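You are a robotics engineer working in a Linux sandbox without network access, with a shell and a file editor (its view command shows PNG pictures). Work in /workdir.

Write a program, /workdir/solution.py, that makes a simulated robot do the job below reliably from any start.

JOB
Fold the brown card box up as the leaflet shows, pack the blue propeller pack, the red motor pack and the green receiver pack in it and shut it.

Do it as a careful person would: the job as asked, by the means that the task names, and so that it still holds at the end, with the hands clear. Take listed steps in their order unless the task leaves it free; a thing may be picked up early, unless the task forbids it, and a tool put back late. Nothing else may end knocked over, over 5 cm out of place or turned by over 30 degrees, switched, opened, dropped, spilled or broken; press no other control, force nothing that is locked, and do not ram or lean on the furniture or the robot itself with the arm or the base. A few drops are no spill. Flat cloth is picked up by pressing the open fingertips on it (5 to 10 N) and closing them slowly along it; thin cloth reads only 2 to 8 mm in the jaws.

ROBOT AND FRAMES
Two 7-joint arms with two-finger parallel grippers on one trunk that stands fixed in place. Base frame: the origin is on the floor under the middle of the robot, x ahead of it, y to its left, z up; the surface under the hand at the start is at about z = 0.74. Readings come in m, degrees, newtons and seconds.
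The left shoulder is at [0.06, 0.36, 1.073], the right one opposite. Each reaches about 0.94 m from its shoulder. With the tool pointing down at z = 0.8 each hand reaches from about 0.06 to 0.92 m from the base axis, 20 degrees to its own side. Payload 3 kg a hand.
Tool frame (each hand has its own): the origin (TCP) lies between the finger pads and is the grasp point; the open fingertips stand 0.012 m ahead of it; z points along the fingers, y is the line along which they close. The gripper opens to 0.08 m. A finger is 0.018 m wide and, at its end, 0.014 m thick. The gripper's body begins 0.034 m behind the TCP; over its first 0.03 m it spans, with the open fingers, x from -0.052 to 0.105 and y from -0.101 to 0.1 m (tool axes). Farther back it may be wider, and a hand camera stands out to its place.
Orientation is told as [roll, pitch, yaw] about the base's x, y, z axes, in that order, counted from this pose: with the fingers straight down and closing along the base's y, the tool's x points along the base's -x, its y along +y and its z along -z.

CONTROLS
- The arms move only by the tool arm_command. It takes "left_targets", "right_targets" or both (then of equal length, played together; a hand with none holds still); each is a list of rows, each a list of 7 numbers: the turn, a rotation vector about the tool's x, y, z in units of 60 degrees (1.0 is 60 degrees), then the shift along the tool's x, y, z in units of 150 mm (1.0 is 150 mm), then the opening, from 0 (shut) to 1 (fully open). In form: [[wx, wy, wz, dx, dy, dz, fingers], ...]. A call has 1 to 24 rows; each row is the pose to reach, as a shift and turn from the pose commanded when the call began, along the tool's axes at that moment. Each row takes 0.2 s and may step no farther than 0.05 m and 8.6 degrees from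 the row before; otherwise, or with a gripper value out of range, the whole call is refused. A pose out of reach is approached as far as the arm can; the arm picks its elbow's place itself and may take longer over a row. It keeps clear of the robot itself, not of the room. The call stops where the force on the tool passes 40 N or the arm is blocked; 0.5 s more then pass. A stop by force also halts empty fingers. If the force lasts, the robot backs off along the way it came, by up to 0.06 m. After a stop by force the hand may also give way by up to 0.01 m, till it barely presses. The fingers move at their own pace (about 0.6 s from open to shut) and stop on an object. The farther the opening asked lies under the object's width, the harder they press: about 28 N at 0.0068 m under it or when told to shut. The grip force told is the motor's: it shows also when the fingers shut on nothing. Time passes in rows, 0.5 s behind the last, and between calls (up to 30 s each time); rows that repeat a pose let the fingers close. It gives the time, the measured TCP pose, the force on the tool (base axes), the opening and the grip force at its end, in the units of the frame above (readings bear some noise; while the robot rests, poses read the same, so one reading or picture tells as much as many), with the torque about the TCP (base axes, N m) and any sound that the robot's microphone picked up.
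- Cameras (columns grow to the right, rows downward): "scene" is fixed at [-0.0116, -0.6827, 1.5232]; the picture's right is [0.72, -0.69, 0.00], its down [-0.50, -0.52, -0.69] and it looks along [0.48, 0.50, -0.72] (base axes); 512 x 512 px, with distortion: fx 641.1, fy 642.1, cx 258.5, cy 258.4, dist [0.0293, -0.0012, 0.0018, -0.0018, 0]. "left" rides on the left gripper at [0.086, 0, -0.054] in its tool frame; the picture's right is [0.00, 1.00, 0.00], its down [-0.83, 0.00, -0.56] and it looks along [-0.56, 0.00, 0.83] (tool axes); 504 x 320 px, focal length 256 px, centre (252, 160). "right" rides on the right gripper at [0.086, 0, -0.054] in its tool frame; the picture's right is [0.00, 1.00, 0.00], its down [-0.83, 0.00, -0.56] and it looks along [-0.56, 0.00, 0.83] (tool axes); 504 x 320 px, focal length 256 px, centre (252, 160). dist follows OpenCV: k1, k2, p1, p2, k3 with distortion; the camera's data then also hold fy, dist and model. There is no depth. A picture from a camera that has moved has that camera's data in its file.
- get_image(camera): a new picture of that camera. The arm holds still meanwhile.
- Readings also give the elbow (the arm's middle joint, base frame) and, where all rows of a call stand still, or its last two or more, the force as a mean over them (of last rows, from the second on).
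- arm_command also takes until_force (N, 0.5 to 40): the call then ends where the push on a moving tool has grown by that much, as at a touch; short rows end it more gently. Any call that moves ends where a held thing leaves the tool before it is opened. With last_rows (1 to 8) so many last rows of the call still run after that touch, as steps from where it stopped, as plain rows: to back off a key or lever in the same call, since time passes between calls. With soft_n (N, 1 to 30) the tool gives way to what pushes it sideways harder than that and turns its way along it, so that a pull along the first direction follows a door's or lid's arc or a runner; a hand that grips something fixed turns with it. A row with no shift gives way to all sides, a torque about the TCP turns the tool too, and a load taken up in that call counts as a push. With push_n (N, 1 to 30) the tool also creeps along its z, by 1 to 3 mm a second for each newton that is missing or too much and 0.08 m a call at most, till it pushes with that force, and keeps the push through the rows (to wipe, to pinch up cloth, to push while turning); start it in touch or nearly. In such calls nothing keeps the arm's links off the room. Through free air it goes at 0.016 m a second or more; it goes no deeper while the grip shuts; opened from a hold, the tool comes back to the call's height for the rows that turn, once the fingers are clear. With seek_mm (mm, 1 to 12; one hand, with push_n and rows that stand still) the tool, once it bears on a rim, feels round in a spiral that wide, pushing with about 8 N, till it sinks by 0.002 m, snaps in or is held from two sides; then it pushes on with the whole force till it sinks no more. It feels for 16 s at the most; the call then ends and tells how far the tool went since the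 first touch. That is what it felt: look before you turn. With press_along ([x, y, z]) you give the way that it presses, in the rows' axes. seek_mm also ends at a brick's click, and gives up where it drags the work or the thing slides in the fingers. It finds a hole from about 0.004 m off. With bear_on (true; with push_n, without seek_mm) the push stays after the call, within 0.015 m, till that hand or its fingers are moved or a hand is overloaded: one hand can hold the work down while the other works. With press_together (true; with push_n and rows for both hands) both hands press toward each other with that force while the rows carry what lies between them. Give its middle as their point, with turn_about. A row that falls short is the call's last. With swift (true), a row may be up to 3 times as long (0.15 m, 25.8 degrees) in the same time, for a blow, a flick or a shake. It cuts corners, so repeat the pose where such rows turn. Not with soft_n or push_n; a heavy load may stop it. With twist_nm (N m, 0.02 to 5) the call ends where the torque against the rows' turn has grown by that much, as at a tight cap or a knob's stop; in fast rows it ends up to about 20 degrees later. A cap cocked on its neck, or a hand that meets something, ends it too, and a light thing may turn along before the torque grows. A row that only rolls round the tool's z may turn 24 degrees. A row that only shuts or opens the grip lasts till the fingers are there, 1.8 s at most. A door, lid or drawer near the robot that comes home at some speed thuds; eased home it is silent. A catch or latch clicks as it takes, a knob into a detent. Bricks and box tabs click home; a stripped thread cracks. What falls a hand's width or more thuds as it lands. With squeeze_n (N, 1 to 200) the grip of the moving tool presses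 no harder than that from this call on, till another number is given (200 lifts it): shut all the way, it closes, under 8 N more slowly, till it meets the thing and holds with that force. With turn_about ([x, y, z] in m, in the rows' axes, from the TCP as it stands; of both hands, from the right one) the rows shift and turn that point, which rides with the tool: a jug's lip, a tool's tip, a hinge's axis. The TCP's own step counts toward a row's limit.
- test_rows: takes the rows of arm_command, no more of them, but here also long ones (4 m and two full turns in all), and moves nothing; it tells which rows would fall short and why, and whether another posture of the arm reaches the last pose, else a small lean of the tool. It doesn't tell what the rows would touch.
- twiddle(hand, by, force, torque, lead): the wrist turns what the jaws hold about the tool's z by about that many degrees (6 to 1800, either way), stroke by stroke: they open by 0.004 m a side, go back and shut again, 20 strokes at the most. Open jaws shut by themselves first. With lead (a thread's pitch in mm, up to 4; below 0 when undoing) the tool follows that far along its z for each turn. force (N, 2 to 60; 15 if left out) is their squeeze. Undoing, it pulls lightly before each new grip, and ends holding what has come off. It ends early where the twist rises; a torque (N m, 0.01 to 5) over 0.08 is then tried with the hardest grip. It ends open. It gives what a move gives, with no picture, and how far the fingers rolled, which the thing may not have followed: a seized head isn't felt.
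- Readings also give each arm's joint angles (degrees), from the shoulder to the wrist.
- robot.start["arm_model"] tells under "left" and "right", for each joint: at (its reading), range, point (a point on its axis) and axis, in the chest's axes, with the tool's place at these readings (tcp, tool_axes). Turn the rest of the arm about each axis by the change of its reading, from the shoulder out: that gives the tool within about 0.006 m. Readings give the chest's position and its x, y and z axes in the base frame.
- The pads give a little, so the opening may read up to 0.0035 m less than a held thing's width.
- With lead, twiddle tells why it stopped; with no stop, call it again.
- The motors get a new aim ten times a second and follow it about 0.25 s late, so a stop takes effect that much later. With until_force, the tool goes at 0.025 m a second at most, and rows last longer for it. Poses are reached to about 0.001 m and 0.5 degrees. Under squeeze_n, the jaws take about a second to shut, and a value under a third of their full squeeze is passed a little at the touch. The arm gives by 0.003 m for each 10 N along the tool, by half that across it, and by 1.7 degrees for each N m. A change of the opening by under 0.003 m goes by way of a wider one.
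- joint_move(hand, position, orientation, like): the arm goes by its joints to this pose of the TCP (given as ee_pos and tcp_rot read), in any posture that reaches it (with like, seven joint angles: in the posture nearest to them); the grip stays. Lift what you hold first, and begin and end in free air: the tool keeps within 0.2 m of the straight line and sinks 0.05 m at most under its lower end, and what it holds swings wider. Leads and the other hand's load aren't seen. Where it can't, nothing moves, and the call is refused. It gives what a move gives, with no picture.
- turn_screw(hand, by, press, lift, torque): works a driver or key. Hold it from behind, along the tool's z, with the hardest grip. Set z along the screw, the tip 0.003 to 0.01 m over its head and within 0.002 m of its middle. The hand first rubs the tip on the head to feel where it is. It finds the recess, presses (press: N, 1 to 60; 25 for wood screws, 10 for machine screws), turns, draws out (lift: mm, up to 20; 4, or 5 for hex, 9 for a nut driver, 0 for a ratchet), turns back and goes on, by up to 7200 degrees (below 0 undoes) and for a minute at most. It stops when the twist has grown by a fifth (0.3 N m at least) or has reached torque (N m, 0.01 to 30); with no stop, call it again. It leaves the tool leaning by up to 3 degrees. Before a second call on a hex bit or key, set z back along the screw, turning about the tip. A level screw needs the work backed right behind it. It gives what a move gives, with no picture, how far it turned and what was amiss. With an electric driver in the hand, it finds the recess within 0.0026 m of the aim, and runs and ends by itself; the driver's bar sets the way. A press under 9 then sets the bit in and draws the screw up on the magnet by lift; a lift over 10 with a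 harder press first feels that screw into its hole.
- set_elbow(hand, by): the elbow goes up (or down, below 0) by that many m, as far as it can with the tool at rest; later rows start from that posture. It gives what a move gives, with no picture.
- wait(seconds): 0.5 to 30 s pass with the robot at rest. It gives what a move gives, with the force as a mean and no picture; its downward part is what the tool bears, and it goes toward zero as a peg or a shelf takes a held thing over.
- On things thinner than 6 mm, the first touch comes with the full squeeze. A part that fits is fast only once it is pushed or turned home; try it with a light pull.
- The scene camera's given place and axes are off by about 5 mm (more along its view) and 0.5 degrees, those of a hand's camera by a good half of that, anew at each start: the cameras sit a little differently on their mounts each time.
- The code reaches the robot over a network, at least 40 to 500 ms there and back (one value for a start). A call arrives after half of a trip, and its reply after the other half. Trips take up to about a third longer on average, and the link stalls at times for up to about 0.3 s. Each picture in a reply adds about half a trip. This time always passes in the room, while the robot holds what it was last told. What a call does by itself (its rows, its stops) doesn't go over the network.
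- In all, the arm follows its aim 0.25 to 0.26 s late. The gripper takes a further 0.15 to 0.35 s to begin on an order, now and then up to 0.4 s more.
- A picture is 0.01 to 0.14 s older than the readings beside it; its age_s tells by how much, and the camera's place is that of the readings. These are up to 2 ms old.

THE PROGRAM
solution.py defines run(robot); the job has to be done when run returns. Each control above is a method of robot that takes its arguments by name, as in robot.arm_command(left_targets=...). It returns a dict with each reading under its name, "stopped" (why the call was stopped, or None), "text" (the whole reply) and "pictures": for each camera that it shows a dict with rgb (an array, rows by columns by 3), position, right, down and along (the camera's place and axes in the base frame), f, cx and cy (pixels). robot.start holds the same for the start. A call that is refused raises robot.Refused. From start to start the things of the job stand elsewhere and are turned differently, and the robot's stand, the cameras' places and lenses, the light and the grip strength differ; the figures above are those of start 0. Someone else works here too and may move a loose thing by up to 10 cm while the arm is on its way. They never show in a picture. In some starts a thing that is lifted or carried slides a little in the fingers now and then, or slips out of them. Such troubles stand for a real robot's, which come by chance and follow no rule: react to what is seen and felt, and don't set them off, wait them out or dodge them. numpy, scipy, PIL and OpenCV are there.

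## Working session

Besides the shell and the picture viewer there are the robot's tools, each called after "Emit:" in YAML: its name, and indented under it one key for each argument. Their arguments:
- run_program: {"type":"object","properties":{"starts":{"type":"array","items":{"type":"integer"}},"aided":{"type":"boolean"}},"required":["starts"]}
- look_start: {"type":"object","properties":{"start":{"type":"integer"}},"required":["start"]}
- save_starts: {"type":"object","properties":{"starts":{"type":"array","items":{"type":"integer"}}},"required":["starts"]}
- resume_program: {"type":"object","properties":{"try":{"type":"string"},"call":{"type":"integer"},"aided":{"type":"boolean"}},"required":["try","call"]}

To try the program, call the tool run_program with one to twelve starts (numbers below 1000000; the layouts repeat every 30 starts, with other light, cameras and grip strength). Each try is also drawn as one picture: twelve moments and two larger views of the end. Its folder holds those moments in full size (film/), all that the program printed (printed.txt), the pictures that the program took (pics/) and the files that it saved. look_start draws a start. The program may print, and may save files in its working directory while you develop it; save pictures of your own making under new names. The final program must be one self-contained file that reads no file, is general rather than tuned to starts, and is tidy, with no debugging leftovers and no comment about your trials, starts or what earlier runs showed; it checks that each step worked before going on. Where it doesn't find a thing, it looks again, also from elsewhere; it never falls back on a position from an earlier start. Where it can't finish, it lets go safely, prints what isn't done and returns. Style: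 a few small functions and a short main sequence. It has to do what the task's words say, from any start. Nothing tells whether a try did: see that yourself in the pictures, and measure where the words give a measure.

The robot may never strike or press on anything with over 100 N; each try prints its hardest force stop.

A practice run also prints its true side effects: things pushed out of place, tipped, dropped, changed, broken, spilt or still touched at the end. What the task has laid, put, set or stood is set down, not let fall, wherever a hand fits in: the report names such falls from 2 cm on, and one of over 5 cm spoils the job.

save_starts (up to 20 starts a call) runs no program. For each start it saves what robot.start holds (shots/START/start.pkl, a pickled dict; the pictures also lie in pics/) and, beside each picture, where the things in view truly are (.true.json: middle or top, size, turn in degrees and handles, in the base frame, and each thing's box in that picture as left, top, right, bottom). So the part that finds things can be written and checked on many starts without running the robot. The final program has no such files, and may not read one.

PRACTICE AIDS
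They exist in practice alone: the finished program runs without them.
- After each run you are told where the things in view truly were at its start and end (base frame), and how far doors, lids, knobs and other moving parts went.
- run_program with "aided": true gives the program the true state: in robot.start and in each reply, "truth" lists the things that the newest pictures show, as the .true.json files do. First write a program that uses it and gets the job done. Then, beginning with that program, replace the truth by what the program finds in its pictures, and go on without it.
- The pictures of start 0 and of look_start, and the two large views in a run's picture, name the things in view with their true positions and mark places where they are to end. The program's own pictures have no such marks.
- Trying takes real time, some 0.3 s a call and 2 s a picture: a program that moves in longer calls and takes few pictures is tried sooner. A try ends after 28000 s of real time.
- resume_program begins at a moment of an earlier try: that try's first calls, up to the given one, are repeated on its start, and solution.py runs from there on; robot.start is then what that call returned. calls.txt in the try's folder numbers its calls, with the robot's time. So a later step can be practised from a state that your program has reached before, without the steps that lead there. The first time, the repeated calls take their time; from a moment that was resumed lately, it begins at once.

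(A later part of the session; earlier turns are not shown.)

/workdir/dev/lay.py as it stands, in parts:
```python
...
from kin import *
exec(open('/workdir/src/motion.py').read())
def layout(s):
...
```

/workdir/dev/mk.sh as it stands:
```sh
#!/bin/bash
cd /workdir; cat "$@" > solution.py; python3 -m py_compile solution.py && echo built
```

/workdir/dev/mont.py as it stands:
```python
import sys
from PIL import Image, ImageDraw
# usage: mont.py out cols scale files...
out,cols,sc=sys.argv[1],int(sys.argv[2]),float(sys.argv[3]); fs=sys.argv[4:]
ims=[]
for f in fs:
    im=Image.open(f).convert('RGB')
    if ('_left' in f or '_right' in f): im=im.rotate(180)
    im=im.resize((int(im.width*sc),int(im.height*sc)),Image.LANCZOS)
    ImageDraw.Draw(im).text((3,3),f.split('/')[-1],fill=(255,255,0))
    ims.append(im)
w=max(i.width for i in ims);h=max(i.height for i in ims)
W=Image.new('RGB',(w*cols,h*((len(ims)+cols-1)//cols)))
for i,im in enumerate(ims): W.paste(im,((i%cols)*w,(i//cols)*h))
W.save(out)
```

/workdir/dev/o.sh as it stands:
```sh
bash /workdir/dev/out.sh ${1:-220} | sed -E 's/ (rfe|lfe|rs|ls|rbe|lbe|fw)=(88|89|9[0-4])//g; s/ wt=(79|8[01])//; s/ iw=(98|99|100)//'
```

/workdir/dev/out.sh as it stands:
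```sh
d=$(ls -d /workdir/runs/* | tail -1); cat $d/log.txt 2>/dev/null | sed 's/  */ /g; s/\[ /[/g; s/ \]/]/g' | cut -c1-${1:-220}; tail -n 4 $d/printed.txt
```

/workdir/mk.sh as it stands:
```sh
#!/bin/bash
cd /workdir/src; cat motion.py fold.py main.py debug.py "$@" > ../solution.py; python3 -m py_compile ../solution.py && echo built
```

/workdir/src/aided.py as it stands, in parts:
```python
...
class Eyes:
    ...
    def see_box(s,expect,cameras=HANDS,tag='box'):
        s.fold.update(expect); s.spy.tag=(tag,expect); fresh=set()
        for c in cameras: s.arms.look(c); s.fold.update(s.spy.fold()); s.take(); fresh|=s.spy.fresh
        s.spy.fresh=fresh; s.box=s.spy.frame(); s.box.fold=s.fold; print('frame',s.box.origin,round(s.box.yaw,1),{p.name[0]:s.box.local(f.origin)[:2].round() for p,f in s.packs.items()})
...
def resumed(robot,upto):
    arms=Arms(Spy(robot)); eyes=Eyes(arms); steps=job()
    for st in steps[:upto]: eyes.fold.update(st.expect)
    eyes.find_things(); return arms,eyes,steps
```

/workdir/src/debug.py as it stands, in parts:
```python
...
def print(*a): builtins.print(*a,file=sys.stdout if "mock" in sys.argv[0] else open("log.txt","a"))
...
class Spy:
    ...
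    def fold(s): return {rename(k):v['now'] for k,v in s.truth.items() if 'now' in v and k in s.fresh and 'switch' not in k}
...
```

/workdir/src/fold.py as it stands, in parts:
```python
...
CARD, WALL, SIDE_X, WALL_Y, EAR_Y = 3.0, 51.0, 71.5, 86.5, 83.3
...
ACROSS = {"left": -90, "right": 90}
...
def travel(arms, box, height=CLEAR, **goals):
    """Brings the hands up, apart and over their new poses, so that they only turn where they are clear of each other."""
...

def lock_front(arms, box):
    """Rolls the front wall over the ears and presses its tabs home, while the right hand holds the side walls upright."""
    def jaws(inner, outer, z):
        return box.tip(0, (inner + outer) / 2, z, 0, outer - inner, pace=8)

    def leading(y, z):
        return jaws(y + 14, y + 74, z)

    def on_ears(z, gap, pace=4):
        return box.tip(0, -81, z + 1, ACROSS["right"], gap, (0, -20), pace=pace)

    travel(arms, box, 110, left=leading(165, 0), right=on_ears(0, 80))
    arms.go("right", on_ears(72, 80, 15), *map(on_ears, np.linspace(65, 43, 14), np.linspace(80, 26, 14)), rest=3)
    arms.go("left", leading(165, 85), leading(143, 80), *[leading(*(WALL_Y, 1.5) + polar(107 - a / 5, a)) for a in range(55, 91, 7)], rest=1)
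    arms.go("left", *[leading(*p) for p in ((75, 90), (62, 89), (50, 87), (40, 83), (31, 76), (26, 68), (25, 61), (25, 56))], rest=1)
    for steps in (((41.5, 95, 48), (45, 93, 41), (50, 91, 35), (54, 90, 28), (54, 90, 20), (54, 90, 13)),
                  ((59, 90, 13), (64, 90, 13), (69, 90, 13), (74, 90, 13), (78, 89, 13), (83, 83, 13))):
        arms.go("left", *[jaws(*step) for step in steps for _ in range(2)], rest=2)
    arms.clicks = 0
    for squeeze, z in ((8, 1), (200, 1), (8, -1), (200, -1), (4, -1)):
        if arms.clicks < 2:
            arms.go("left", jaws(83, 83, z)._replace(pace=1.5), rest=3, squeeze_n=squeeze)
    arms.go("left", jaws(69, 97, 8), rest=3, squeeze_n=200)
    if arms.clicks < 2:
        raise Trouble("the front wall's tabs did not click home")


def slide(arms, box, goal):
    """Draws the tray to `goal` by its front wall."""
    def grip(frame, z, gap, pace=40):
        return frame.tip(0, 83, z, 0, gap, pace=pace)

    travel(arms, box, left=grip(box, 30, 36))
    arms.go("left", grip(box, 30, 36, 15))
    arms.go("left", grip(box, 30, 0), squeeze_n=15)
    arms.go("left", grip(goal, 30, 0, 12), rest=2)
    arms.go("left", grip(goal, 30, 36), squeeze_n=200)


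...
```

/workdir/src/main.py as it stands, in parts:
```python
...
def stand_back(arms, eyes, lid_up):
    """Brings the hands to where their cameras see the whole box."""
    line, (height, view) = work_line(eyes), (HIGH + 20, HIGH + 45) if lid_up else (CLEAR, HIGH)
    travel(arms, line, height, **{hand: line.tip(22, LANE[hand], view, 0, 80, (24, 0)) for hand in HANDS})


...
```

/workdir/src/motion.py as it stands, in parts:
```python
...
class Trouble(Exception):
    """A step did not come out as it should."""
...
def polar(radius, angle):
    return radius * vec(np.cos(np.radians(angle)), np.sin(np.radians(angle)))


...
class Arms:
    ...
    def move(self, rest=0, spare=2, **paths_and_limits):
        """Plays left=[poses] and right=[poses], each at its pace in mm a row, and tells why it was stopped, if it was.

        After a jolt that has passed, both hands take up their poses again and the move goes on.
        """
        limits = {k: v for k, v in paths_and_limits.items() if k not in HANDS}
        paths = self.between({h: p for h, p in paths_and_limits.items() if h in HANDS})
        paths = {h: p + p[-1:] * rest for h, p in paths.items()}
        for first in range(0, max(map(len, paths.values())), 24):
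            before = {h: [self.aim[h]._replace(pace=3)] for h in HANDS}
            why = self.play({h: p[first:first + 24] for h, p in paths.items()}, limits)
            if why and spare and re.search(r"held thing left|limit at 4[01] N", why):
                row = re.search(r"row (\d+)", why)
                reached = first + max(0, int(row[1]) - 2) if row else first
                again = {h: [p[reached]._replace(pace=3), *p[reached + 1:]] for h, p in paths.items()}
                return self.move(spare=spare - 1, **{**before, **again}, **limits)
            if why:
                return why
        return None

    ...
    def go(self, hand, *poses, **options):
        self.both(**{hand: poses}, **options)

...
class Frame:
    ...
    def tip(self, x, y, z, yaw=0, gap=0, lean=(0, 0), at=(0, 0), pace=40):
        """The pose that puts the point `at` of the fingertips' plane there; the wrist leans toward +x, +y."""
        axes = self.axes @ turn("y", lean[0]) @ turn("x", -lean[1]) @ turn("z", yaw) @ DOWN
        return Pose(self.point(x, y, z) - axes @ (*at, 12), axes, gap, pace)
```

```bash
cd /workdir; bash dev/o.sh 200
```

```text
[1] see_box:784 look left iw=5 wt=17 fw=46 ls=63 rs=60
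[2] see_box:784 look right iw=5 wt=17 fw=46 ls=63 rs=60
frame [470.5 -166.8 740.] -1.6 {'g': array([70., 296.]), 'b': array([-86., 308.])}
[3] travel:180 L[-1. 209.5 109.7] g60.1/0 F[-1 0 0] R[-0.3 -81.4 109.9] g79.7/0 F[0 -1 0] b[0 0 0]-0 iw=5 wt=17 fw=46 ls=63 rs=60 
[4] lock_front:806 R[1.6 -80.8 50.2] g24.1/0 F[-2 0 16] b[1 0 0]-0 iw=5 wt=17 fw=46 ls=82 rs=82 
[5] lock_front:807 R[1.7 -81.4 48.9] g23.6/0 F[-2 1 21] b[1 0 0]-0 iw=5 wt=17 fw=46 ls=82 rs=83 
[6] lock_front:808 R[1.7 -81.8 47.6] g22.6/0 F[-4 0 26] b[1 0 0]-0 iw=5 wt=17 fw=46 ls=83 rs=84 
[7] lock_front:809 L[-0.8 130.8 90.6] g59.7/0 F[-1 1 1] rF[-3 -1 24] b[1 0 0]-0 iw=6 wt=22 fw=79 ls=83 rs=84 
[8] lock_front:810 L[-0.7 70.2 65.5] g59.8/0 F[0 2 3] rF[-2 -1 25] b[1 0 0]-0 iw=20 wt=58 lfe=100 rfe=101 ls=83 rs=84 
[9] lock_front:811 L[-0.8 54.5 64.5] g29.9/0 F[1 0 2] rF[-2 -1 25] b[1 0 0]1 iw=18 wt=66 lfe=98 ls=84 rs=84 
[10] lock_front:812 L[-1. 54.7 57.5] g30.0/1 F[1 -1 5] rF[-3 -1 24] b[1 0 0]1 iw=29 wt=64 lfe=96 fw=87 ls=84 rs=84 
[11] lock_front:812 L[-0.8 54.2 57.] g29.9/0 F[-1 0 13] rF[-2 -1 24] b[1 0 0]1 iw=28 wt=65 lfe=98 ls=84 rs=84 
[12] lock_front:812 L[-0.9 53.4 56.7] g29.8/0 F[0 -1 19] rF[-2 -1 23] b[1 0 0]1 iw=27 wt=66 lfe=99 rfe=95 ls=85 rs=85 
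[13] lock_front:812 L[-0.5 52.2 56.2] g29.8/0 F[-2 -1 27] rF[-1 -1 22] b[1 0 0]1 iw=26 wt=66 lfe=100 rfe=96 ls=85 rs=85 
[14] lock_front:813 L[-0.7 69.5 63.8] g58.1/0 F[-1 -1 2] rF[-2 -1 24] b[1 0 0]1 iw=22 wt=66 fw=84 ls=84 rs=85 
[15] lock_front:815 L[-0.4 69.4 56.5] g58.2/0 F[0 -1 3] rF[-2 -1 24] b[1 0 0]1 iw=30 wt=67 fw=84 ls=85 rs=85 
[16] lock_front:815 L[-0.7 67.9 48.9] g53.5/1 F[1 -2 4] rF[-2 -1 24] b[1 0 0]1 iw=46 wt=61 fw=84 ls=85 rs=85 
[17] lock_front:815 L[-0.5 68.1 42.1] g48.6/1 F[0 -2 3] rF[-1 -1 23] b[1 0 0]1 iw=60 wt=55 fw=85 ls=85 rs=85 
[18] lock_front:815 L[-0.5 70.9 35.7] g40.9/0 F[0 0 6] rF[-2 -1 23] b[1 0 0]1 iw=72 wt=55 ls=85 rs=85 
[19] lock_front:815 L[-1.1 71.9 28.5] g36.0/2 F[0 0 4] rF[-2 -1 22] b[1 0 0]1 iw=88 wt=50 ls=85 rs=85 
[20] lock_front:815 L[-0.7 72.3 20.] g36.0/1 F[0 -2 3] rF[-1 -1 22] b[1 0 0]1 iw=95 wt=50 ls=86 rs=86 
[21] lock_front:815 L[-0.8 71.9 13.2] g36.0/1 F[0 -2 1] rF[-2 -1 22] b[1 0 0]1 iw=97 wt=50 ls=86 rs=86 
[22] lock_front:815 L[-1.3 73.4 12.] g32.3/9 F[1 -7 0] rF[-1 0 21] b[1 1 0]1 iw=101 wt=49 ls=86 rs=86 
[23] lock_front:815 L[-1.7 78.4 11.6] g18.6/9 F[1 -4 0] rF[-1 -1 20] b[1 0 0]1 iw=114 wt=54 ls=87 rs=87 ['stopped in row 3 (left hand): the held thing left the tool; 
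[24] lock_front:815 L[-0.3 75.9 13.5] g26.4/0 F[-1 -1 0] R[2.1 -80.4 44.] g22.9/0 F[0 0 24] b[1 -1 0]1 iw=104 wt=55 
[25] lock_front:815 L[-0.2 77.5 13.8] g21.9/2 F[0 -2 -1] rF[-1 1 24] b[1 -1 0]1 iw=108 wt=56 
[26] lock_front:815 L[-0.2 79.7 13.7] g15.3/1 F[0 -1 -1] rF[-1 1 23] b[1 -1 0]1 iw=114 wt=58 rbe=95 
[27] lock_front:815 L[0.3 82.8 12.9] g10.5/2 F[0 -3 -1] rF[0 1 23] b[1 -1 0]1 iw=119 wt=60 rbe=95 
[28] lock_front:819 L[0.7 82.9 10.7] g10.5/1 F[1 -3 4] rF[0 1 23] b[1 -1 0]1 iw=118 wt=62 rbe=95 
[29] lock_front:819 L[1.1 82.6 8.7] g10.2/1 F[-1 -1 10] rF[1 1 23] b[1 -1 0]1 rbe=95 ['heard: click, click']
[30] lock_front:820 L[-0.1 83.4 9.] g28.1/0 F[1 0 2] rF[0 1 24] b[1 -1 0]1 rbe=95 
```

```bash
cd /workdir; cat > src/t8.py <<'E'
def run(robot):
    arms,eyes,steps=resumed(robot,10); box=eyes.box
    def on_ears(z, gap, pace=4, y=-81):
        return box.tip(0, y, z + 1, ACROSS["right"], gap, (0, -20), pace=pace)
    travel(arms, box, 110, left=box.tip(0,209,0,0,60), right=on_ears(0, 80))
    for g0,g1,z0,z1 in ((80,14,65,43),(70,14,66,41),(60,20,62,40)):
        print('--',g0,g1,z0,z1)
        arms.go("right", on_ears(76, g0, 15),rest=1)
        Z,G=np.linspace(z0, z1, 15), np.linspace(g0, g1, 15)
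        for k in range(0,15,3): arms.go("right", *map(on_ears, Z[k:k+3],G[k:k+3]), rest=2)
        arms.go("right", on_ears(z1-3, g1, 2), rest=2)
        arms.go("right", on_ears(z1+4, g1, 2),on_ears(z1, g1, 2), rest=2)
        arms.go("right", on_ears(55, 50, 4), on_ears(76, 80, 8), rest=2)
E
./mk.sh aided.py t8.py
```

```text
built
```

Emit:
resume_program:
  try: "089_start3"
  call: 143
  aided: true

```text
start 3: the program ran to its end; ended at 364 s after 30 calls; force stops 0; side effects: none; picture: runs/092_start3/film.png
truly, at the start (base frame, m): brown card box middle [0.489, -0.171, 0.741], turned 156.0 degrees; blue propeller pack middle [0.393, 0.143, 0.749], turned -132.0 degrees; brown card box inside top [0.489, -0.173, 0.743], turned 156.0 degrees; red motor pack middle [0.453, 0.06, 0.75], turned -4.0 degrees; green receiver pack middle [0.548, 0.127, 0.748], turned 104.0 degrees; box leaflet middle [0.749, -0.163, 0.873], turned -90.0 degrees; label carton middle [0.783, -0.225, 1.249], turned -94.0 degrees; lamp strip carton middle [0.783, -0.317, 1.262], turned -87.0 degrees; brown card box left side middle [0.579, -0.21, 0.741], turned to -0.0 degrees (shut 90.0, open 0.0); connector carton middle [0.783, -0.407, 1.24], turned -92.0 degrees; brown card box left back ear middle [0.534, -0.312, 0.741], turned to 0.0 degrees (shut 90.0, open 0.0); brown card box left front ear middle [0.623, -0.107, 0.741], turned to -0.0 degrees (shut 90.0, open 0.0); brown card box inner wall middle [0.557, -0.016, 0.741], turned to -0.0 degrees (shut 90.0, open 0.0); brown card box back wall middle [0.445, -0.274, 0.741], turned to -0.0 degrees (shut 90.0, open 0.0); brown card box wall top middle [0.546, -0.042, 0.741], turned to -0.0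 degrees (shut 90.0, open 0.0); brown card box front wall middle [0.534, -0.068, 0.741], turned to -0.0 degrees (shut 90.0, open 0.0)
truly, at the end (base frame, m): brown card box middle [0.473, -0.165, 0.741], turned 178.0 degrees; blue propeller pack middle [0.393, 0.143, 0.749], turned -132.0 degrees; brown card box inside top [0.473, -0.167, 0.743], turned 178.0 degrees; red motor pack middle [0.703, 0.117, 0.75], turned -89.0 degrees; green receiver pack middle [0.548, 0.127, 0.748], turned 104.0 degrees; brown card box right back ear middle [0.401, -0.247, 0.78], turned to 87.8 degrees (shut 90.0, open 0.0); brown card box left back ear middle [0.536, -0.251, 0.779], turned to 89.5 degrees (shut 90.0, open 0.0); brown card box inner wall middle [0.478, -0.03, 0.807], turned to 4.8 degrees (shut 90.0, open 0.0); brown card box back wall middle [0.468, -0.278, 0.742], turned to 0.0 degrees (shut 90.0, open 0.0); brown card box wall top middle [0.478, -0.041, 0.781], turned to 17.1 degrees (shut 90.0, open 0.0); brown card box right side middle [0.384, -0.162, 0.76], turned to 47.1 degrees (shut 90.0, open 0.0); brown card box left side middle [0.561, -0.169, 0.761], turned to 48.9 degrees (shut 90.0, open 0.0); brown card box front wall middle [0.477, -0.061, 0.76], turned to 44.9 degrees (shut 90.0, open 0.0); brown card box lid middle [0.464, -0.385, 0.742], turned to -0.0 degrees (shut 90.0, open 0.0); brown card box right front ear middle [0.409, -0.08, 0.78], turned to 90.3 degrees (shut 90.0, open 0.0); brown card box left front ear middle [0.542, -0.085, 0.78], turned to 89.7 degrees (shut 90.0, open 0.0)
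truly, parts that move: brown card box left side turns from 90 (shut) to 0 (open) degrees: -0 at the start, -0 to 88.1 on the way, 48.9 at the end; brown card box left back ear turns from 90 (shut) to 0 (open) degrees: 0 at the start, 0 to 91.5 on the way, 89.5 at the end; brown card box left front ear turns from 90 (shut) to 0 (open) degrees: -0 at the start, -0 to 89.9 on the way, 89.7 at the end; brown card box inner wall turns from 90 (shut) to 0 (open) degrees: -0 at the start, -0 to 4.8 on the way, 4.8 at the end; brown card box back wall turns from 90 (shut) to 0 (open) degrees: -0 at the start, -0 to 0.3 on the way, 0 at the end; brown card box wall top turns from 90 (shut) to 0 (open) degrees: -0 at the start, -0 to 17.2 on the way, 17.1 at the end; brown card box front wall turns from 90 (shut) to 0 (open) degrees: -0 at the start, -0 to 46 on the way, 44.9 at the end; brown card box right front ear turns from 90 (shut) to 0 (open) degrees: 90.5 at the start, 90.3 to 90.5 on the way, 90.3 at the end
```

```bash
cd /workdir; cat $(ls -d runs/* | tail -1)/log.txt | sed -E 's/  +/ /g' | cut -c1-200
```

```text
[1] see_box:784 look left iw=5 wt=17 lfe=90 fw=46 rfe=90 lbe=90 rbe=90 ls=63 rs=60
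[2] see_box:784 look right iw=5 wt=17 lfe=90 fw=46 rfe=90 lbe=90 rbe=90 ls=63 rs=60
frame [ 470.5 -166.8 740. ] -1.6 {'g': array([ 70., 296.]), 'b': array([-86., 308.])}
[3] travel:180 L[ -1.1 209. 109.9] g60.1/0 F[-1 0 0] R[ 0.1 -81.3 110.9] g79.7/0 F[ 0 -1 0] b[0 0 0]-0 iw=5 wt=17 lfe=90 fw=46 rfe=90 lbe=90 rbe=90 ls=63 rs=60 
-- 80 14 65 43
[4] run:801 R[ -0.3 -81.6 77.6] g79.7/0 F[ 0 -1 0] b[0 0 0]-0 iw=5 wt=17 lfe=90 fw=46 rfe=90 lbe=90 rbe=90 ls=63 rs=60 
[5] run:803 R[ 1.6 -81.4 64.5] g70.5/0 F[1 0 4] b[0 0 0]-0 iw=5 wt=17 lfe=90 fw=46 rfe=90 lbe=90 rbe=90 ls=63 rs=61 
[6] run:803 R[ 1.8 -81.5 62.1] g55.6/0 F[-1 0 9] b[0 0 0]-0 iw=5 wt=17 lfe=90 fw=46 rfe=90 lbe=89 rbe=90 ls=64 rs=66 
[7] run:803 R[ 1.8 -81.3 58.1] g41.4/0 F[-1 0 11] b[0 0 0]-0 iw=5 wt=17 lfe=90 fw=46 rfe=90 lbe=90 rbe=90 ls=71 rs=71 
[8] run:803 R[ 1.5 -81.2 53.1] g26.9/0 F[-2 0 12] b[0 0 0]-0 iw=5 wt=17 lfe=90 fw=46 rfe=90 lbe=90 rbe=91 ls=78 rs=77 
[9] run:803 R[ 1.6 -81.6 48.2] g13.0/0 F[ 1 0 10] b[0 0 0]-0 iw=5 wt=17 lfe=90 fw=46 rfe=90 lbe=90 rbe=91 ls=84 rs=83 
[10] run:804 R[ 1.9 -81.8 46.9] g12.5/0 F[ 0 1 15] b[0 0 0]-0 iw=5 wt=17 lfe=90 fw=46 rfe=90 lbe=90 rbe=91 ls=84 rs=84 
[11] run:805 R[ 0.4 -80.8 45.1] g14.3/0 F[-1 0 1] b[4 0 0]-0 iw=5 wt=17 lfe=90 fw=46 rfe=90 lbe=92 rbe=90 ls=88 rs=62 
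[12] run:806 R[ 0.5 -81.6 77.1] g80.0/0 F[0 0 0] b[7 1 0]-0 iw=5 wt=17 lfe=90 fw=45 rfe=90 lbe=90 rbe=90 ls=56 rs=47 
-- 70 14 66 41
[13] run:801 R[ 0.4 -81.6 77. ] g70.1/0 F[0 0 0] b[7 1 0]-0 iw=5 wt=17 lfe=90 fw=45 rfe=90 lbe=90 rbe=90 ls=56 rs=47 
[14] run:803 R[ 2.3 -81.3 67. ] g61.3/0 F[3 0 9] b[7 1 0]-0 iw=5 wt=17 lfe=90 fw=45 rfe=90 lbe=90 rbe=89 ls=56 rs=52 
[15] run:803 R[ 1.9 -81.3 61.4] g49.4/0 F[3 0 7] b[2 1 0]-0 iw=5 wt=17 lfe=90 fw=45 rfe=90 lbe=90 rbe=89 ls=56 rs=63 
[16] run:803 R[ 0.6 -81.5 53.4] g38.3/0 F[1 0 2] b[1 1 0]-0 iw=5 wt=17 lfe=90 fw=45 rfe=90 lbe=90 rbe=89 ls=56 rs=63 
[17] run:803 R[ 0. -81.3 48. ] g26.1/0 F[0 0 0] b[1 1 0]-0 iw=5 wt=17 lfe=90 fw=45 rfe=90 lbe=90 rbe=90 ls=56 rs=62 
[18] run:803 R[ 0.2 -81.1 42.8] g14.2/0 F[0 0 0] b[1 1 0]-0 iw=5 wt=17 lfe=90 fw=45 rfe=90 lbe=90 rbe=90 ls=56 rs=62 
[19] run:804 R[ 0.4 -81.4 39.5] g14.2/0 F[0 0 0] b[1 1 0]-0 iw=5 wt=17 lfe=90 fw=45 rfe=90 lbe=90 rbe=90 ls=56 rs=62 
[20] run:805 R[ 0.3 -81.5 43.2] g14.2/0 F[0 0 0] b[1 1 0]-0 iw=5 wt=17 lfe=90 fw=45 rfe=90 lbe=90 rbe=90 ls=56 rs=62 
[21] run:806 R[ 0.3 -80.4 77.4] g79.9/0 F[0 0 0] b[1 1 0]-0 iw=5 wt=17 lfe=90 fw=45 rfe=90 lbe=90 rbe=89 ls=49 rs=47 
-- 60 20 62 40
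[22] run:801 R[ 0.3 -80.4 77.4] g60.0/0 F[0 0 0] b[1 1 0]-0 iw=5 wt=17 lfe=90 fw=45 rfe=90 lbe=90 rbe=89 ls=49 rs=47 
[23] run:803 R[ 0.7 -81.1 60.1] g54.2/0 F[0 0 1] b[2 1 0]-0 iw=5 wt=17 lfe=90 fw=45 rfe=90 lbe=90 rbe=89 ls=49 rs=47 
[24] run:803 R[ 0.7 -81. 55.6] g46.1/0 F[0 0 0] b[3 1 0]-0 iw=5 wt=17 lfe=90 fw=45 rfe=90 lbe=90 rbe=89 ls=51 rs=48 
[25] run:803 R[ 0.5 -80.9 51.3] g37.0/0 F[0 0 0] b[3 1 0]-0 iw=5 wt=17 lfe=90 fw=45 rfe=90 lbe=90 rbe=89 ls=51 rs=48 
[26] run:803 R[ 0.4 -81. 46.3] g28.1/0 F[0 0 0] b[3 1 0]-0 iw=5 wt=17 lfe=90 fw=45 rfe=90 lbe=90 rbe=89 ls=51 rs=48 
[27] run:803 R[ 0.5 -81. 42.2] g19.4/0 F[0 0 0] b[2 1 0]-0 iw=5 wt=17 lfe=90 fw=45 rfe=90 lbe=90 rbe=89 ls=51 rs=50 
[28] run:804 R[ 0.6 -81.2 38.4] g19.4/0 F[0 0 0] b[2 1 0]-0 iw=5 wt=17 lfe=90 fw=45 rfe=90 lbe=90 rbe=89 ls=51 rs=50 
[29] run:805 R[ 0.3 -81. 41.8] g19.4/0 F[0 0 0] b[2 1 0]-0 iw=5 wt=17 lfe=90 fw=45 rfe=90 lbe=90 rbe=89 ls=51 rs=50 
[30] run:806 R[ 0.4 -81.1 77.3] g80.0/0 F[0 0 1] b[2 2 0]-0 iw=5 wt=17 lfe=90 fw=45 rfe=90 lbe=90 rbe=88 ls=49 rs=47 
```

```bash
cd /workdir; cat > src/t8.py <<'E'
def run(robot):
    arms,eyes,steps=resumed(robot,10); box=eyes.box
    def on_ears(z, gap, pace=4, y=-81):
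        return box.tip(0, y, z, ACROSS["right"], gap, (0, -20), pace=pace)
    def rolling(angle,s):
        x,z=polar(42,angle)+polar(s,angle+90)
        return on_ears(z+1.5-np.interp(angle,(60,90),(2,6.5)),min(80,2*(SIDE_X+x-14)))
    travel(arms, box, 110, left=box.tip(0,209,0,0,60), right=on_ears(0, 80))
    for s in (46,43,49):
        print('--',s)
        arms.go("right", on_ears(76, rolling(60,s).gap, 15),rest=1)
        A=np.linspace(60, 92, 15)
        for k in range(0,15,3): arms.go("right", *[rolling(a,s) for a in A[k:k+3]], rest=2)
        arms.go("right", *[rolling(a,s) for a in (84,76,68,60)], on_ears(76, 76, 8), rest=2)
E
./mk.sh aided.py t8.py
```

```text
built
```

Emit:
resume_program:
  try: "089_start3"
  call: 143
  aided: true

```text
start 3: the program crashed; ended at 328 s after 10 calls; force stops 1, the hardest at 49 N; side effects: spares box right back ear is still touched; spares box left back ear is still touched; picture: runs/093_start3/film.png
truly, at the start (base frame, m): brown card box middle [0.489, -0.171, 0.741], turned 156.0 degrees; blue propeller pack middle [0.393, 0.143, 0.749], turned -132.0 degrees; brown card box inside top [0.489, -0.173, 0.743], turned 156.0 degrees; red motor pack middle [0.453, 0.06, 0.75], turned -4.0 degrees; green receiver pack middle [0.548, 0.127, 0.748], turned 104.0 degrees; box leaflet middle [0.749, -0.163, 0.873], turned -90.0 degrees; label carton middle [0.783, -0.225, 1.249], turned -94.0 degrees; lamp strip carton middle [0.783, -0.317, 1.262], turned -87.0 degrees; brown card box left side middle [0.579, -0.21, 0.741], turned to -0.0 degrees (shut 90.0, open 0.0); connector carton middle [0.783, -0.407, 1.24], turned -92.0 degrees; brown card box left back ear middle [0.534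, -0.312, 0.741], turned to 0.0 degrees (shut 90.0, open 0.0); brown card box left front ear middle [0.623, -0.107, 0.741], turned to -0.0 degrees (shut 90.0, open 0.0); brown card box inner wall middle [0.557, -0.016, 0.741], turned to -0.0 degrees (shut 90.0, open 0.0); brown card box back wall middle [0.445, -0.274, 0.741], turned to -0.0 degrees (shut 90.0, open 0.0); brown card box wall top middle [0.546, -0.042, 0.741], turned to -0.0 degrees (shut 90.0, open 0.0); brown card box front wall middle [0.534, -0.068, 0.741], turned to -0.0 degrees (shut 90.0, open 0.0)
truly, at the end (base frame, m): brown card box middle [0.47, -0.167, 0.741], turned 178.0 degrees; blue propeller pack middle [0.393, 0.143, 0.749], turned -132.0 degrees; brown card box inside top [0.47, -0.169, 0.743], turned 178.0 degrees; red motor pack middle [0.703, 0.117, 0.75], turned -89.0 degrees; green receiver pack middle [0.548, 0.127, 0.748], turned 104.0 degrees; brown card box left back ear middle [0.516, -0.252, 0.772], turned to 88.2 degrees (shut 90.0, open 0.0); brown card box right back ear middle [0.42, -0.249, 0.772], turned to 89.1 degrees (shut 90.0, open 0.0); brown card box back wall middle [0.467, -0.279, 0.742], turned to 0.3 degrees (shut 90.0, open 0.0); brown card box inner wall middle [0.474, -0.032, 0.808], turned to 4.8 degrees (shut 90.0, open 0.0); brown card box wall top middle [0.474, -0.043, 0.781], turned to 17.2 degrees (shut 90.0, open 0.0); brown card box left side middle [0.547, -0.169, 0.767], turned to 79.6 degrees (shut 90.0, open 0.0); brown card box right side middle [0.394, -0.165, 0.767], turned to 79.2 degrees (shut 90.0, open 0.0); brown card box front wall middle [0.473, -0.062, 0.76], turned to 46.0 degrees (shut 90.0, open 0.0); brown card box lid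 middle [0.465, -0.386, 0.742], turned to -0.4 degrees (shut 90.0, open 0.0); brown card box right front ear middle [0.425, -0.083, 0.772], turned to 90.5 degrees (shut 90.0, open 0.0); brown card box left front ear middle [0.52, -0.085, 0.772], turned to 89.9 degrees (shut 90.0, open 0.0)
truly, parts that move: brown card box left side turns from 90 (shut) to 0 (open) degrees: -0 at the start, -0 to 92 on the way, 79.6 at the end; brown card box left back ear turns from 90 (shut) to 0 (open) degrees: 0 at the start, 0 to 90.3 on the way, 88.2 at the end; brown card box left front ear turns from 90 (shut) to 0 (open) degrees: -0 at the start, -0 to 89.9 on the way, 89.9 at the end; brown card box inner wall turns from 90 (shut) to 0 (open) degrees: -0 at the start, -0 to 4.8 on the way, 4.8 at the end; brown card box back wall turns from 90 (shut) to 0 (open) degrees: -0 at the start, -0 to 0.4 on the way, 0.3 at the end; brown card box wall top turns from 90 (shut) to 0 (open) degrees: -0 at the start, -0 to 17.2 on the way, 17.2 at the end; brown card box front wall turns from 90 (shut) to 0 (open) degrees: -0 at the start, -0 to 46 on the way, 46 at the end; brown card box right front ear turns from 90 (shut) to 0 (open) degrees: 90.5 at the start, 90.5 to 90.5 on the way, 90.5 at the end
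Traceback (most recent call last):
  File "solution.py", line 807, in run
    arms.go("right", *[rolling(a,s) for a in (84,76,68,60)], on_ears(76, 76, 8), rest=2)
    ~~~~~~~^^^^^^^^^^^^^^^^^^^^^^^^^^^^^^^^^^^^^^^^^^^^^^^^^^^^^^^^^^^^^^^^^^^^^^^^^^^^^
  File "solution.py", line 116, in go
    self.both(**{hand: poses}, **options)
    ~~~~~~~~~^^^^^^^^^^^^^^^^^^^^^^^^^^^^
  File "solution.py", line 113, in both
    raise Trouble(f"a move was stopped: {why}")
<run_path>.Trouble: a move was stopped: stopped in row 3 (right hand): the force on the tool passed its limit at 49 N (the readings are from after the stop); the commanded pose is now the measured one
```

```bash
cd /workdir; cat $(ls -d runs/* | tail -1)/log.txt | sed -E 's/  +/ /g; s/iw=5 wt=17//; s/ [lr]fe=90//g' | cut -c1-200
```

```text
[1] see_box:784 look left  fw=46 lbe=90 rbe=90 ls=63 rs=60
[2] see_box:784 look right  fw=46 lbe=90 rbe=90 ls=63 rs=60
frame [ 470.5 -166.8 740. ] -1.6 {'g': array([ 70., 296.]), 'b': array([-86., 308.])}
[3] travel:180 L[ -1.1 209. 109.9] g60.1/0 F[-1 0 0] R[ 0.1 -81.3 110.9] g79.7/0 F[ 0 -1 0] b[0 0 0]-0  fw=46 lbe=90 rbe=90 ls=63 rs=60 
-- 46
[4] run:804 R[ -0.2 -81.6 76.4] g79.7/0 F[ 0 -1 0] b[0 0 0]-0  fw=46 lbe=90 rbe=90 ls=63 rs=60 
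[5] run:806 R[ 2.5 -81.3 61.6] g67.5/0 F[-1 -1 12] b[0 0 0]-0  fw=46 lbe=90 rbe=90 ls=67 rs=68 
[6] run:806 R[ 2.5 -81.6 58. ] g53.9/0 F[-1 0 14] b[0 0 0]-0  fw=46 lbe=90 rbe=90 ls=73 rs=74 
[7] run:806 R[ 2.4 -81.5 53.2] g40.9/0 F[-2 0 17] b[0 0 0]-0  fw=46 lbe=90 rbe=90 ls=80 rs=80 
[8] run:806 R[ 2.1 -81.7 48.2] g28.7/0 F[-3 0 18] b[0 0 0]-0  fw=46 lbe=90 rbe=90 ls=87 rs=86 
[9] run:806 R[ 2.5 -81.5 43.5] g19.7/0 F[-2 0 22] b[0 0 0]-0  fw=46 lbe=90 rbe=91 ls=92 rs=92 
[10] run:807 R[ 3.5 -83.8 55.3] g43.7/0 F[0 1 5] b[0 0 0]-0  fw=46 lbe=87 rbe=89 ls=76 rs=78 ['stopped in row 3 (right hand): the force on the tool passed its limit at 49 N (the readings are from afte
```

```bash
cd /workdir; ls runs/093_start3; tail -5 runs/093_start3/calls.txt | cut -c1-400; grep -h "passed its limit" runs/*/log.txt runs/*/printed.txt runs/*/calls.txt 2>/dev/null | grep -o "stopped in row.*" | sed -E 's/row [0-9]+/row N/' | sort | uniq -c | sort -rn | cut -c1-330 | head -40
```

```text
calls.txt
film
film.png
joints.txt
log.txt
pics
printed.txt
solution.py
views.jsonl
149 321.4 s arm_command
150 323.0 s arm_command
151 324.6 s arm_command
152 326.2 s arm_command
153 327.5 s arm_command
     19 stopped in row N (left hand): the force on the tool passed its limit at 40 N (the readings are from after the stop); the commanded pose is now the measured one
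     15 stopped in row N (left hand): the force on the tool passed its limit at 40 N (the readings are from after the stop); the commanded pose is now the measured one']
      7 stopped in row N (right hand): the force on the tool passed its limit at 40 N (the readings are from after the stop); the commanded pose is now the measured one
      5 stopped in row N (right hand): the force on the tool passed its limit at 40 N (the readings are from after the stop); the commanded pose is now the measured one']
      4 stopped in row N (left hand): the force on the tool passed its limit at 40 N (the readings are from after the stop); the commanded pose is now the mea']
      2 stopped in row N (left hand): the force on the tool passed its limit at 44 N (the readings are from after the stop); the commanded pose is now the measured one']
      2 stopped in row N (left hand): the force on the tool passed its limit at 44 N (the readings are from after the stop); the commanded pose is now the measured one
      2 stopped in row N (left hand): the force on the tool passed its limit at 43 N (the readings are from after the stop); the commanded pose is now the measured one']
      2 stopped in row N (left hand): the force on the tool passed its limit at 43 N (the readings are from after the stop); the commanded pose is now the measured one
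      1 stopped in row N (right hand): the force on the tool passed its limit at 49 N (the readings are from after the stop); the commanded pose is now the measured one']
      1 stopped in row N (right hand): the force on the tool passed its limit at 49 N (the readings are from after the stop); the commanded pose is now the measured one
      1 stopped in row N (right hand): the force on the tool passed its limit at 41 N (the readings are from after the stop); the commanded pose is now the measured one']
      1 stopped in row N (right hand): the force on the tool passed its limit at 41 N (the readings are from after the stop); the commanded pose is now the measured one
      1 stopped in row N (right hand): the force on the tool passed its limit at 40 N (the readings are from after the stop); the commanded pose is now the measured on']
      1 stopped in row N (right hand): the force on the tool passed its limit at 40 N (the readings are from after the stop); the commanded pose is now the me']
      1 stopped in row N (left hand): the force on the tool passed its limit at 54 N (the readings are from after the stop); the commanded pose is now the measured one
      1 stopped in row N (left hand): the force on the tool passed its limit at 52 N (the readings are from after the stop); the commanded pose is now the measured one']
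      1 stopped in row N (left hand): the force on the tool passed its limit at 52 N (the readings are from after the stop); the commanded pose is now the measured one
      1 stopped in row N (left hand): the force on the tool passed its limit at 49 N (the readings are from after the stop); the commanded pose is now the measured one']
      1 stopped in row N (left hand): the force on the tool passed its limit at 49 N (the readings are from after the stop); the commanded pose is now the measured one
      1 stopped in row N (left hand): the force on the tool passed its limit at 48 N (the readings are from after the stop); the commanded pose is now the measured one']
      1 stopped in row N (left hand): the force on the tool passed its limit at 48 N (the readings are from after the stop); the commanded pose is now the measured one
      1 stopped in row N (left hand): the force on the tool passed its limit at 46 N (the readings are from after the stop); the commanded pose is now the measured one']
      1 stopped in row N (left hand): the force on the tool passed its limit at 46 N (the readings are from after the stop); the commanded pose is now the measured one
      1 stopped in row N (left hand): the force on the tool passed its limit at 41 N (the readings are from after the stop); the commanded pose is now the measured one']
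      1 stopped in row N (left hand): the force on the tool passed its limit at 41 N (the readings are from after the stop); the commanded pose is now the measured one
```

```bash
cd /workdir; python3 - <<'E'
s=open('src/fold.py').read()
a=s.index('def lock_front'); b=s.index('def slide(')
new='''def lock_front(arms, box):
    """Rolls the front wall over the ears and presses its tabs home, while the right hand holds the side walls upright."""
    def jaws(inner, outer, z, pace=8):
        return box.tip(0, (inner + outer) / 2, z, 0, outer - inner, pace=pace)

    def leading(y, z):
        return jaws(y + 14, y + 74, z)

    def on_ears(angle, over=0, pace=4):
        x, z = polar(42, angle) + polar(45, angle + 90)
        return box.tip(0, -81, z + over - np.interp(angle, (60, 90), (0.5, 5)), ACROSS["right"], 2 * (SIDE_X + x - 14), (0, -20), pace=pace)

    travel(arms, box, 110, left=leading(165, 0), right=on_ears(60))
    arms.go("right", on_ears(60, 16, 15), *map(on_ears, np.linspace(60, 91, 15)), rest=3)
    arms.go("left", leading(165, 85), leading(143, 80), *[leading(*(WALL_Y, 1.5) + polar(107 - a / 5, a)) for a in range(55, 91, 7)], rest=1)
    arms.go("left", *[leading(*p) for p in ((75, 90), (62, 89), (50, 87), (40, 83), (31, 76), (26, 68), (25, 61), (25, 56))], rest=1)
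    for steps in (((41.5, 95, 48), (45, 93, 41), (50, 91, 35), (54, 90, 28), (54, 90, 20), (54, 90, 13)),
                  ((59, 90, 13), (64, 90, 13), (69, 90, 13), (74, 89, 13), (78.3, 88.5, 13))):
        arms.go("left", *[jaws(*step) for step in steps for _ in range(2)], rest=2)
    arms.clicks = 0
    for y, gap, z in ((83.4, 10.2, 4), (83.4, 10.2, 1), (83.4, 10.2, -2), (84, 14, 9), (84.5, 10.2, 0), (83, 14, 9), (82.5, 10.2, -2)):
        if arms.clicks < 2:
            arms.go("left", jaws(y - gap / 2, y + gap / 2, z, 1.5), rest=3)
    arms.go("left", jaws(69, 97, 8), rest=3)
    if arms.clicks < 2:
        raise Trouble("the front wall's tabs did not click home")


'''
open('src/fold.py','w').write(s[:a]+new+s[b:])
s=open('src/motion.py').read()
s=s.replace('limit at 4[01] N','limit at 4. N')
open('src/motion.py','w').write(s)
E
cat > src/t7.py <<'E'
def run(robot):
    arms,eyes,steps=resumed(robot,10); lock_front(arms,eyes.box); stand_back(arms,eyes,False); eyes.see_box({})
E
./mk.sh aided.py t7.py; cat dev/out.sh
```

```text
built
d=$(ls -d /workdir/runs/* | tail -1); cat $d/log.txt 2>/dev/null | sed 's/  */ /g; s/\[ /[/g; s/ \]/]/g' | cut -c1-${1:-220}; tail -n 4 $d/printed.txt
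```

Emit:
resume_program:
  try: "089_start3"
  call: 143
  aided: true

```text
start 3: the program crashed; ended at 357 s after 17 calls; force stops 0; side effects: spares box right back ear is still touched; spares box left back ear is still touched; spares box roll is still touched; picture: runs/094_start3/film.png
truly, at the start (base frame, m): brown card box middle [0.489, -0.171, 0.741], turned 156.0 degrees; blue propeller pack middle [0.393, 0.143, 0.749], turned -132.0 degrees; brown card box inside top [0.489, -0.173, 0.743], turned 156.0 degrees; red motor pack middle [0.453, 0.06, 0.75], turned -4.0 degrees; green receiver pack middle [0.548, 0.127, 0.748], turned 104.0 degrees; box leaflet middle [0.749, -0.163, 0.873], turned -90.0 degrees; label carton middle [0.783, -0.225, 1.249], turned -94.0 degrees; lamp strip carton middle [0.783, -0.317, 1.262], turned -87.0 degrees; brown card box left side middle [0.579, -0.21, 0.741], turned to -0.0 degrees (shut 90.0, open 0.0); connector carton middle [0.783, -0.407, 1.24], turned -92.0 degrees; brown card box left back ear middle [0.534, -0.312, 0.741], turned to 0.0 degrees (shut 90.0, open 0.0); brown card box left front ear middle [0.623, -0.107, 0.741], turned to -0.0 degrees (shut 90.0, open 0.0); brown card box inner wall middle [0.557, -0.016, 0.741], turned to -0.0 degrees (shut 90.0, open 0.0); brown card box back wall middle [0.445, -0.274, 0.741], turned to -0.0 degrees (shut 90.0, open 0.0); brown card box wall top middle [0.546, -0.042, 0.741], turned to -0.0 degrees (shut 90.0, open 0.0); brown card box front wall middle [0.534, -0.068, 0.741], turned to -0.0 degrees (shut 90.0, open 0.0)
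truly, at the end (base frame, m): brown card box middle [0.473, -0.165, 0.741], turned 178.0 degrees; blue propeller pack middle [0.393, 0.143, 0.749], turned -132.0 degrees; brown card box inside top [0.473, -0.167, 0.743], turned 178.0 degrees; red motor pack middle [0.703, 0.117, 0.75], turned -89.0 degrees; green receiver pack middle [0.548, 0.127, 0.748], turned 104.0 degrees; brown card box front wall middle [0.475, -0.078, 0.767], turned to 89.7 degrees (shut 90.0, open 0.0); brown card box inner wall middle [0.475, -0.085, 0.769], turned to 106.2 degrees (shut 90.0, open 0.0); brown card box wall top middle [0.475, -0.082, 0.794], turned to 72.6 degrees (shut 90.0, open 0.0); brown card box right front ear middle [0.434, -0.081, 0.766], turned to 89.6 degrees (shut 90.0, open 0.0); brown card box left front ear middle [0.517, -0.083, 0.766], turned to 89.6 degrees (shut 90.0, open 0.0); brown card box left back ear middle [0.512, -0.249, 0.766], turned to 90.6 degrees (shut 90.0, open 0.0); brown card box right back ear middle [0.428, -0.247, 0.766], turned to 90.6 degrees (shut 90.0, open 0.0); brown card box back wall middle [0.469, -0.277, 0.741], turned to 0.2 degrees (shut 90.0, open 0.0); brown card box right side middle [0.402, -0.163, 0.767], turned to 91.5 degrees (shut 90.0, open 0.0); brown card box left side middle [0.543, -0.167, 0.767], turned to 91.9 degrees (shut 90.0, open 0.0); brown card box lid middle [0.466, -0.384, 0.742], turned to -0.2 degrees (shut 90.0, open 0.0)
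truly, parts that move: brown card box left side turns from 90 (shut) to 0 (open) degrees: -0 at the start, -0 to 92 on the way, 91.9 at the end; brown card box left back ear turns from 90 (shut) to 0 (open) degrees: 0 at the start, 0 to 90.6 on the way, 90.6 at the end; brown card box left front ear turns from 90 (shut) to 0 (open) degrees: -0 at the start, -0 to 90 on the way, 89.6 at the end; brown card box inner wall turns from 90 (shut) to 0 (open) degrees: -0 at the start, -0 to 106.7 on the way, 106.2 at the end; brown card box back wall turns from 90 (shut) to 0 (open) degrees: -0 at the start, -0 to 0.5 on the way, 0.2 at the end; brown card box wall top turns from 90 (shut) to 0 (open) degrees: -0 at the start, -0 to 97.5 on the way, 72.6 at the end; brown card box front wall turns from 90 (shut) to 0 (open) degrees: -0 at the start, -0 to 90.3 on the way, 89.7 at the end; brown card box right front ear turns from 90 (shut) to 0 (open) degrees: 90.5 at the start, 89.6 to 90.5 on the way, 89.6 at the end
Traceback (most recent call last):
  File "solution.py", line 796, in run
    arms,eyes,steps=resumed(robot,10); lock_front(arms,eyes.box); stand_back(arms,eyes,False); eyes.see_box({})
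                                       ~~~~~~~~~~^^^^^^^^^^^^^^^
  File "solution.py", line 348, in lock_front
    raise Trouble("the front wall's tabs did not click home")
<run_path>.Trouble: the front wall's tabs did not click home
```

```bash
cd /workdir; cat > dev/q.sh <<'E'
cat $(ls -d /workdir/runs/* | tail -${2:-1} | head -1)/log.txt | sed -E 's/  +/ /g; s/\[ /[/g; s/ \]/]/g; s/ (rfe|lfe|lbe|rbe)=(88|89|9[0-4])//g' | cut -c1-${1:-200}
E
bash dev/q.sh
```

```text
[1] see_box:785 look left iw=5 wt=17 fw=46 ls=63 rs=60
[2] see_box:785 look right iw=5 wt=17 fw=46 ls=63 rs=60
frame [470.5 -166.8 740.] -1.6 {'g': array([70., 296.]), 'b': array([-86., 308.])}
[3] travel:180 L[-1. 209. 109.5] g60.1/0 F[-1 0 0] R[-0.6 -81. 110.4] g79.7/0 F[0 -1 0] b[0 0 0]-0 iw=5 wt=17 fw=46 ls=63 rs=60 
[4] lock_front:336 R[2.1 -81. 44.3] g21.8/0 F[-3 1 21] b[0 0 0]-0 iw=5 wt=17 fw=46 ls=92 rs=91 
[5] lock_front:337 L[-0.9 130.8 90.8] g60.0/0 F[1 1 0] rF[-2 -1 21] b[0 0 0]-0 iw=6 wt=22 fw=79 ls=92 rs=92 
[6] lock_front:338 L[-0.6 69. 56.9] g60.0/0 F[0 1 3] rF[-2 0 21] b[1 0 0]-0 iw=22 wt=68 fw=90 ls=92 rs=92 
[7] lock_front:341 L[-1.2 72.3 12.8] g36.0/0 F[0 -1 2] rF[-1 0 21] b[1 0 0]-0 iw=51 wt=98 fw=89 ls=92 rs=92 
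[8] lock_front:341 L[-0.9 82.2 14.5] g12.2/16 F[-1 -3 4] rF[-1 -1 21] b[1 1 0]-0 iw=104 wt=70 fw=90 ls=92 rs=92 
[9] lock_front:345 L[-0.1 82.2 13.] g12.4/15 F[-7 5 21] rF[0 -1 20] b[1 1 0]-0 iw=106 wt=70 fw=90 ls=92 rs=92 
[10] lock_front:345 L[0.7 83.7 9.7] g25.1/0 F[-4 4 19] rF[-1 -1 20] b[1 2 0]1 iw=95 wt=73 fw=89 ls=91 rs=91 ['stopped in row 5 (left hand): the held thing left the tool; the commanded pose is now the 
[11] lock_front:345 L[2.1 84.8 9.7] g10.7/3 F[-4 9 20] R[4. -80.4 44.5] g23.8/0 F[3 -1 26] b[2 2 0]-0 iw=107 wt=72 fw=90 ls=92 rs=92 
[12] lock_front:345 L[2.2 84.5 9.7] g10.8/4 F[-8 12 27] rF[4 0 26] b[2 2 0]-0 iw=106 wt=73 fw=90 ls=92 rs=92 
[13] lock_front:345 L[1.9 84.5 10.] g13.8/0 F[0 1 2] rF[2 0 27] b[2 2 0]-0 iw=106 wt=72 fw=90 ls=92 rs=92 
[14] lock_front:345 L[2.2 84.4 9.7] g11.3/2 F[-4 7 21] rF[3 0 26] b[2 2 0]-0 iw=106 wt=73 fw=90 ls=92 rs=92 
[15] lock_front:345 L[1.3 83.3 9.9] g14.1/0 F[1 2 3] rF[2 0 26] b[2 2 0]-0 iw=106 wt=72 fw=90 ls=92 rs=92 
[16] lock_front:345 L[1.7 84.1 9.7] g11.4/5 F[-6 12 25] rF[3 0 25] b[2 2 0]-0 iw=106 wt=73 fw=90 ls=92 rs=92 
[17] lock_front:346 L[1.4 83.9 10.] g28.7/0 F[0 3 5] rF[2 0 26] b[2 2 0]-0 iw=106 wt=73 fw=90 ls=92 rs=92 
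```

```bash
cd /workdir; for f in $(grep -l "click" runs/*/log.txt); do echo "== $f"; grep -B2 -m1 "heard: click" $f | sed -E 's/  +/ /g; s/\[ /[/g; s/ \]/]/g; s/ (lbe|rbe)=[0-9]+//g; s/ b\[[^]]*\][-0-9]*//; s/lock_front:[0-9]+//' | cut -c1-170; done 2>/dev/null | tail -100
```

```text
== runs/066_start5/log.txt
[6] run:401 L[0.5 83.3 14.5] g9.1/22 F[-4 4 17] rF[0 0 3] fw=90 iw=109 wt=72 rfe=90 ls=91 rs=90 
[7] run:401 L[0.6 83.2 14.3] g9.2/22 F[-5 5 20] rF[0 0 3] fw=90 iw=107 wt=73 rfe=90 ls=91 rs=90 
[8] run:401 L[0.6 83.1 13.4] g9.2/23 F[-5 6 23] rF[1 0 3] fw=90 iw=100 wt=80 rfe=90 ls=91 rs=90 ['heard: click, click']
== runs/068_start5/log.txt
[11]  L[1.3 82.6 9.5] g9.1/8 F[-4 5 13] rF[1 0 9] iw=106 wt=74 ls=92 rs=91 fw=90 lfe=90 rfe=90 
[12]  L[1.3 82.5 9.4] g8.9/34 F[-1 3 13] rF[1 0 8] iw=106 wt=75 ls=92 rs=91 fw=90 lfe=90 rfe=90 
[13]  L[1.4 82.6 8.9] g9.4/8 F[-2 5 17] rF[1 0 8] iw=100 wt=80 ls=92 rs=91 fw=90 lfe=90 rfe=90 ['heard: click, click']
== runs/089_start10/log.txt
[173]  L[0.4 82.7 9.3] g9.4/9 F[-5 9 24] rF[0 0 13] ls=89 lfe=90 fw=90 rs=89 iw=105 wt=75 rfe=90 ['stops so far: 3, the hardest at 40 N']
[174]  L[0.5 82.7 8.9] g9.1/36 F[-4 9 24] rF[-1 0 13] ls=89 lfe=90 fw=90 rs=89 iw=102 wt=79 rfe=90 ['stops so far: 3, the hardest at 40 N']
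[175]  L[0.6 82.2 8.8] g9.7/6 F[-4 8 22] rF[-1 0 13] ls=89 lfe=90 fw=90 rs=89 iw=100 wt=80 rfe=90 ['heard: click, click', 'stops so far: 3, the hardest at 40 N']
== runs/089_start15/log.txt
[195]  L[0.2 83.5 9.] g9.4/9 F[-1 8 21] rF[0 -1 11] ls=89 fw=90 lfe=90 rs=89 wt=78 rfe=90 iw=102 ['stops so far: 2, the hardest at 40 N']
[196]  L[0.2 83.4 8.9] g9.2/38 F[-1 8 22] rF[0 -1 11] ls=89 fw=90 lfe=90 rs=89 wt=79 rfe=90 iw=101 ['stops so far: 2, the hardest at 40 N']
[197]  L[0.2 83.2 8.8] g9.4/9 F[-1 9 24] rF[0 -1 11] ls=89 fw=90 lfe=90 rs=89 wt=80 rfe=90 iw=100 ['heard: click, click', 'stops so far: 2, the hardest at 40 N']
== runs/089_start19/log.txt
== runs/089_start2/log.txt
[141]  L[1.9 84.1 9.6] g9.2/26 F[-5 8 28] rF[0 0 7] ls=88 lfe=90 fw=90 wt=70 rs=88 iw=110 rfe=90 
[142]  L[2. 83.6 9.1] g9.8/6 F[-3 6 26] rF[-1 0 7] ls=89 lfe=90 fw=90 wt=76 rs=89 iw=104 rfe=90 
[143]  L[0.9 83.5 8.8] g28.0/0 F[1 0 3] rF[-1 0 7] ls=89 lfe=90 fw=90 wt=80 rs=89 iw=99 rfe=90 ['heard: click, click']
== runs/089_start23/log.txt
[138]  L[0.7 82.5 9.5] g9.3/9 F[-4 4 24] rF[-1 1 14] ls=89 rs=88 fw=90 wt=71 lfe=90 rfe=90 iw=109 
[139]  L[0.7 82.5 9.4] g9.2/35 F[-3 3 23] rF[-1 0 14] ls=89 rs=88 fw=90 wt=72 lfe=90 rfe=90 iw=108 
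[140]  L[0.6 82.6 8.4] g9.5/9 F[-4 5 27] rF[0 0 13] ls=89 rs=89 fw=90 wt=81 lfe=90 rfe=90 iw=100 ['heard: click, click']
== runs/089_start3/log.txt
== runs/091_start3/log.txt
[27]  L[0.3 82.8 12.9] g10.5/2 F[0 -3 -1] rF[0 1 23] iw=119 wt=60 lfe=90 fw=90 rfe=90 ls=90 rs=90 
[28]  L[0.7 82.9 10.7] g10.5/1 F[1 -3 4] rF[0 1 23] iw=118 wt=62 lfe=90 fw=90 rfe=90 ls=91 rs=90 
[29]  L[1.1 82.6 8.7] g10.2/1 F[-1 -1 10] rF[1 1 23] iw=100 wt=80 lfe=90 fw=90 rfe=90 ls=91 rs=90 ['heard: click, click']
```

```bash
cd /workdir; ls runs/094_start3/film runs/094_start3/pics; python3 dev/mont.py /tmp/a.png 2 1 runs/094_start3/film/$(ls runs/094_start3/film | tail -2 | head -1) runs/094_start3/film/$(ls runs/094_start3/film | tail -1)
```

```text
runs/094_start3/film:
00_311s.png
01_311s.png
02_330s.png
03_330s.png
04_330s.png
05_330s.png
06_348s.png
07_348s.png
08_348s.png
09_348s.png
10_357s.png
11_357s.png

runs/094_start3/pics:
180_right.json
180_right.png
181_left.json
181_left.png
182_right.json
182_right.png
```

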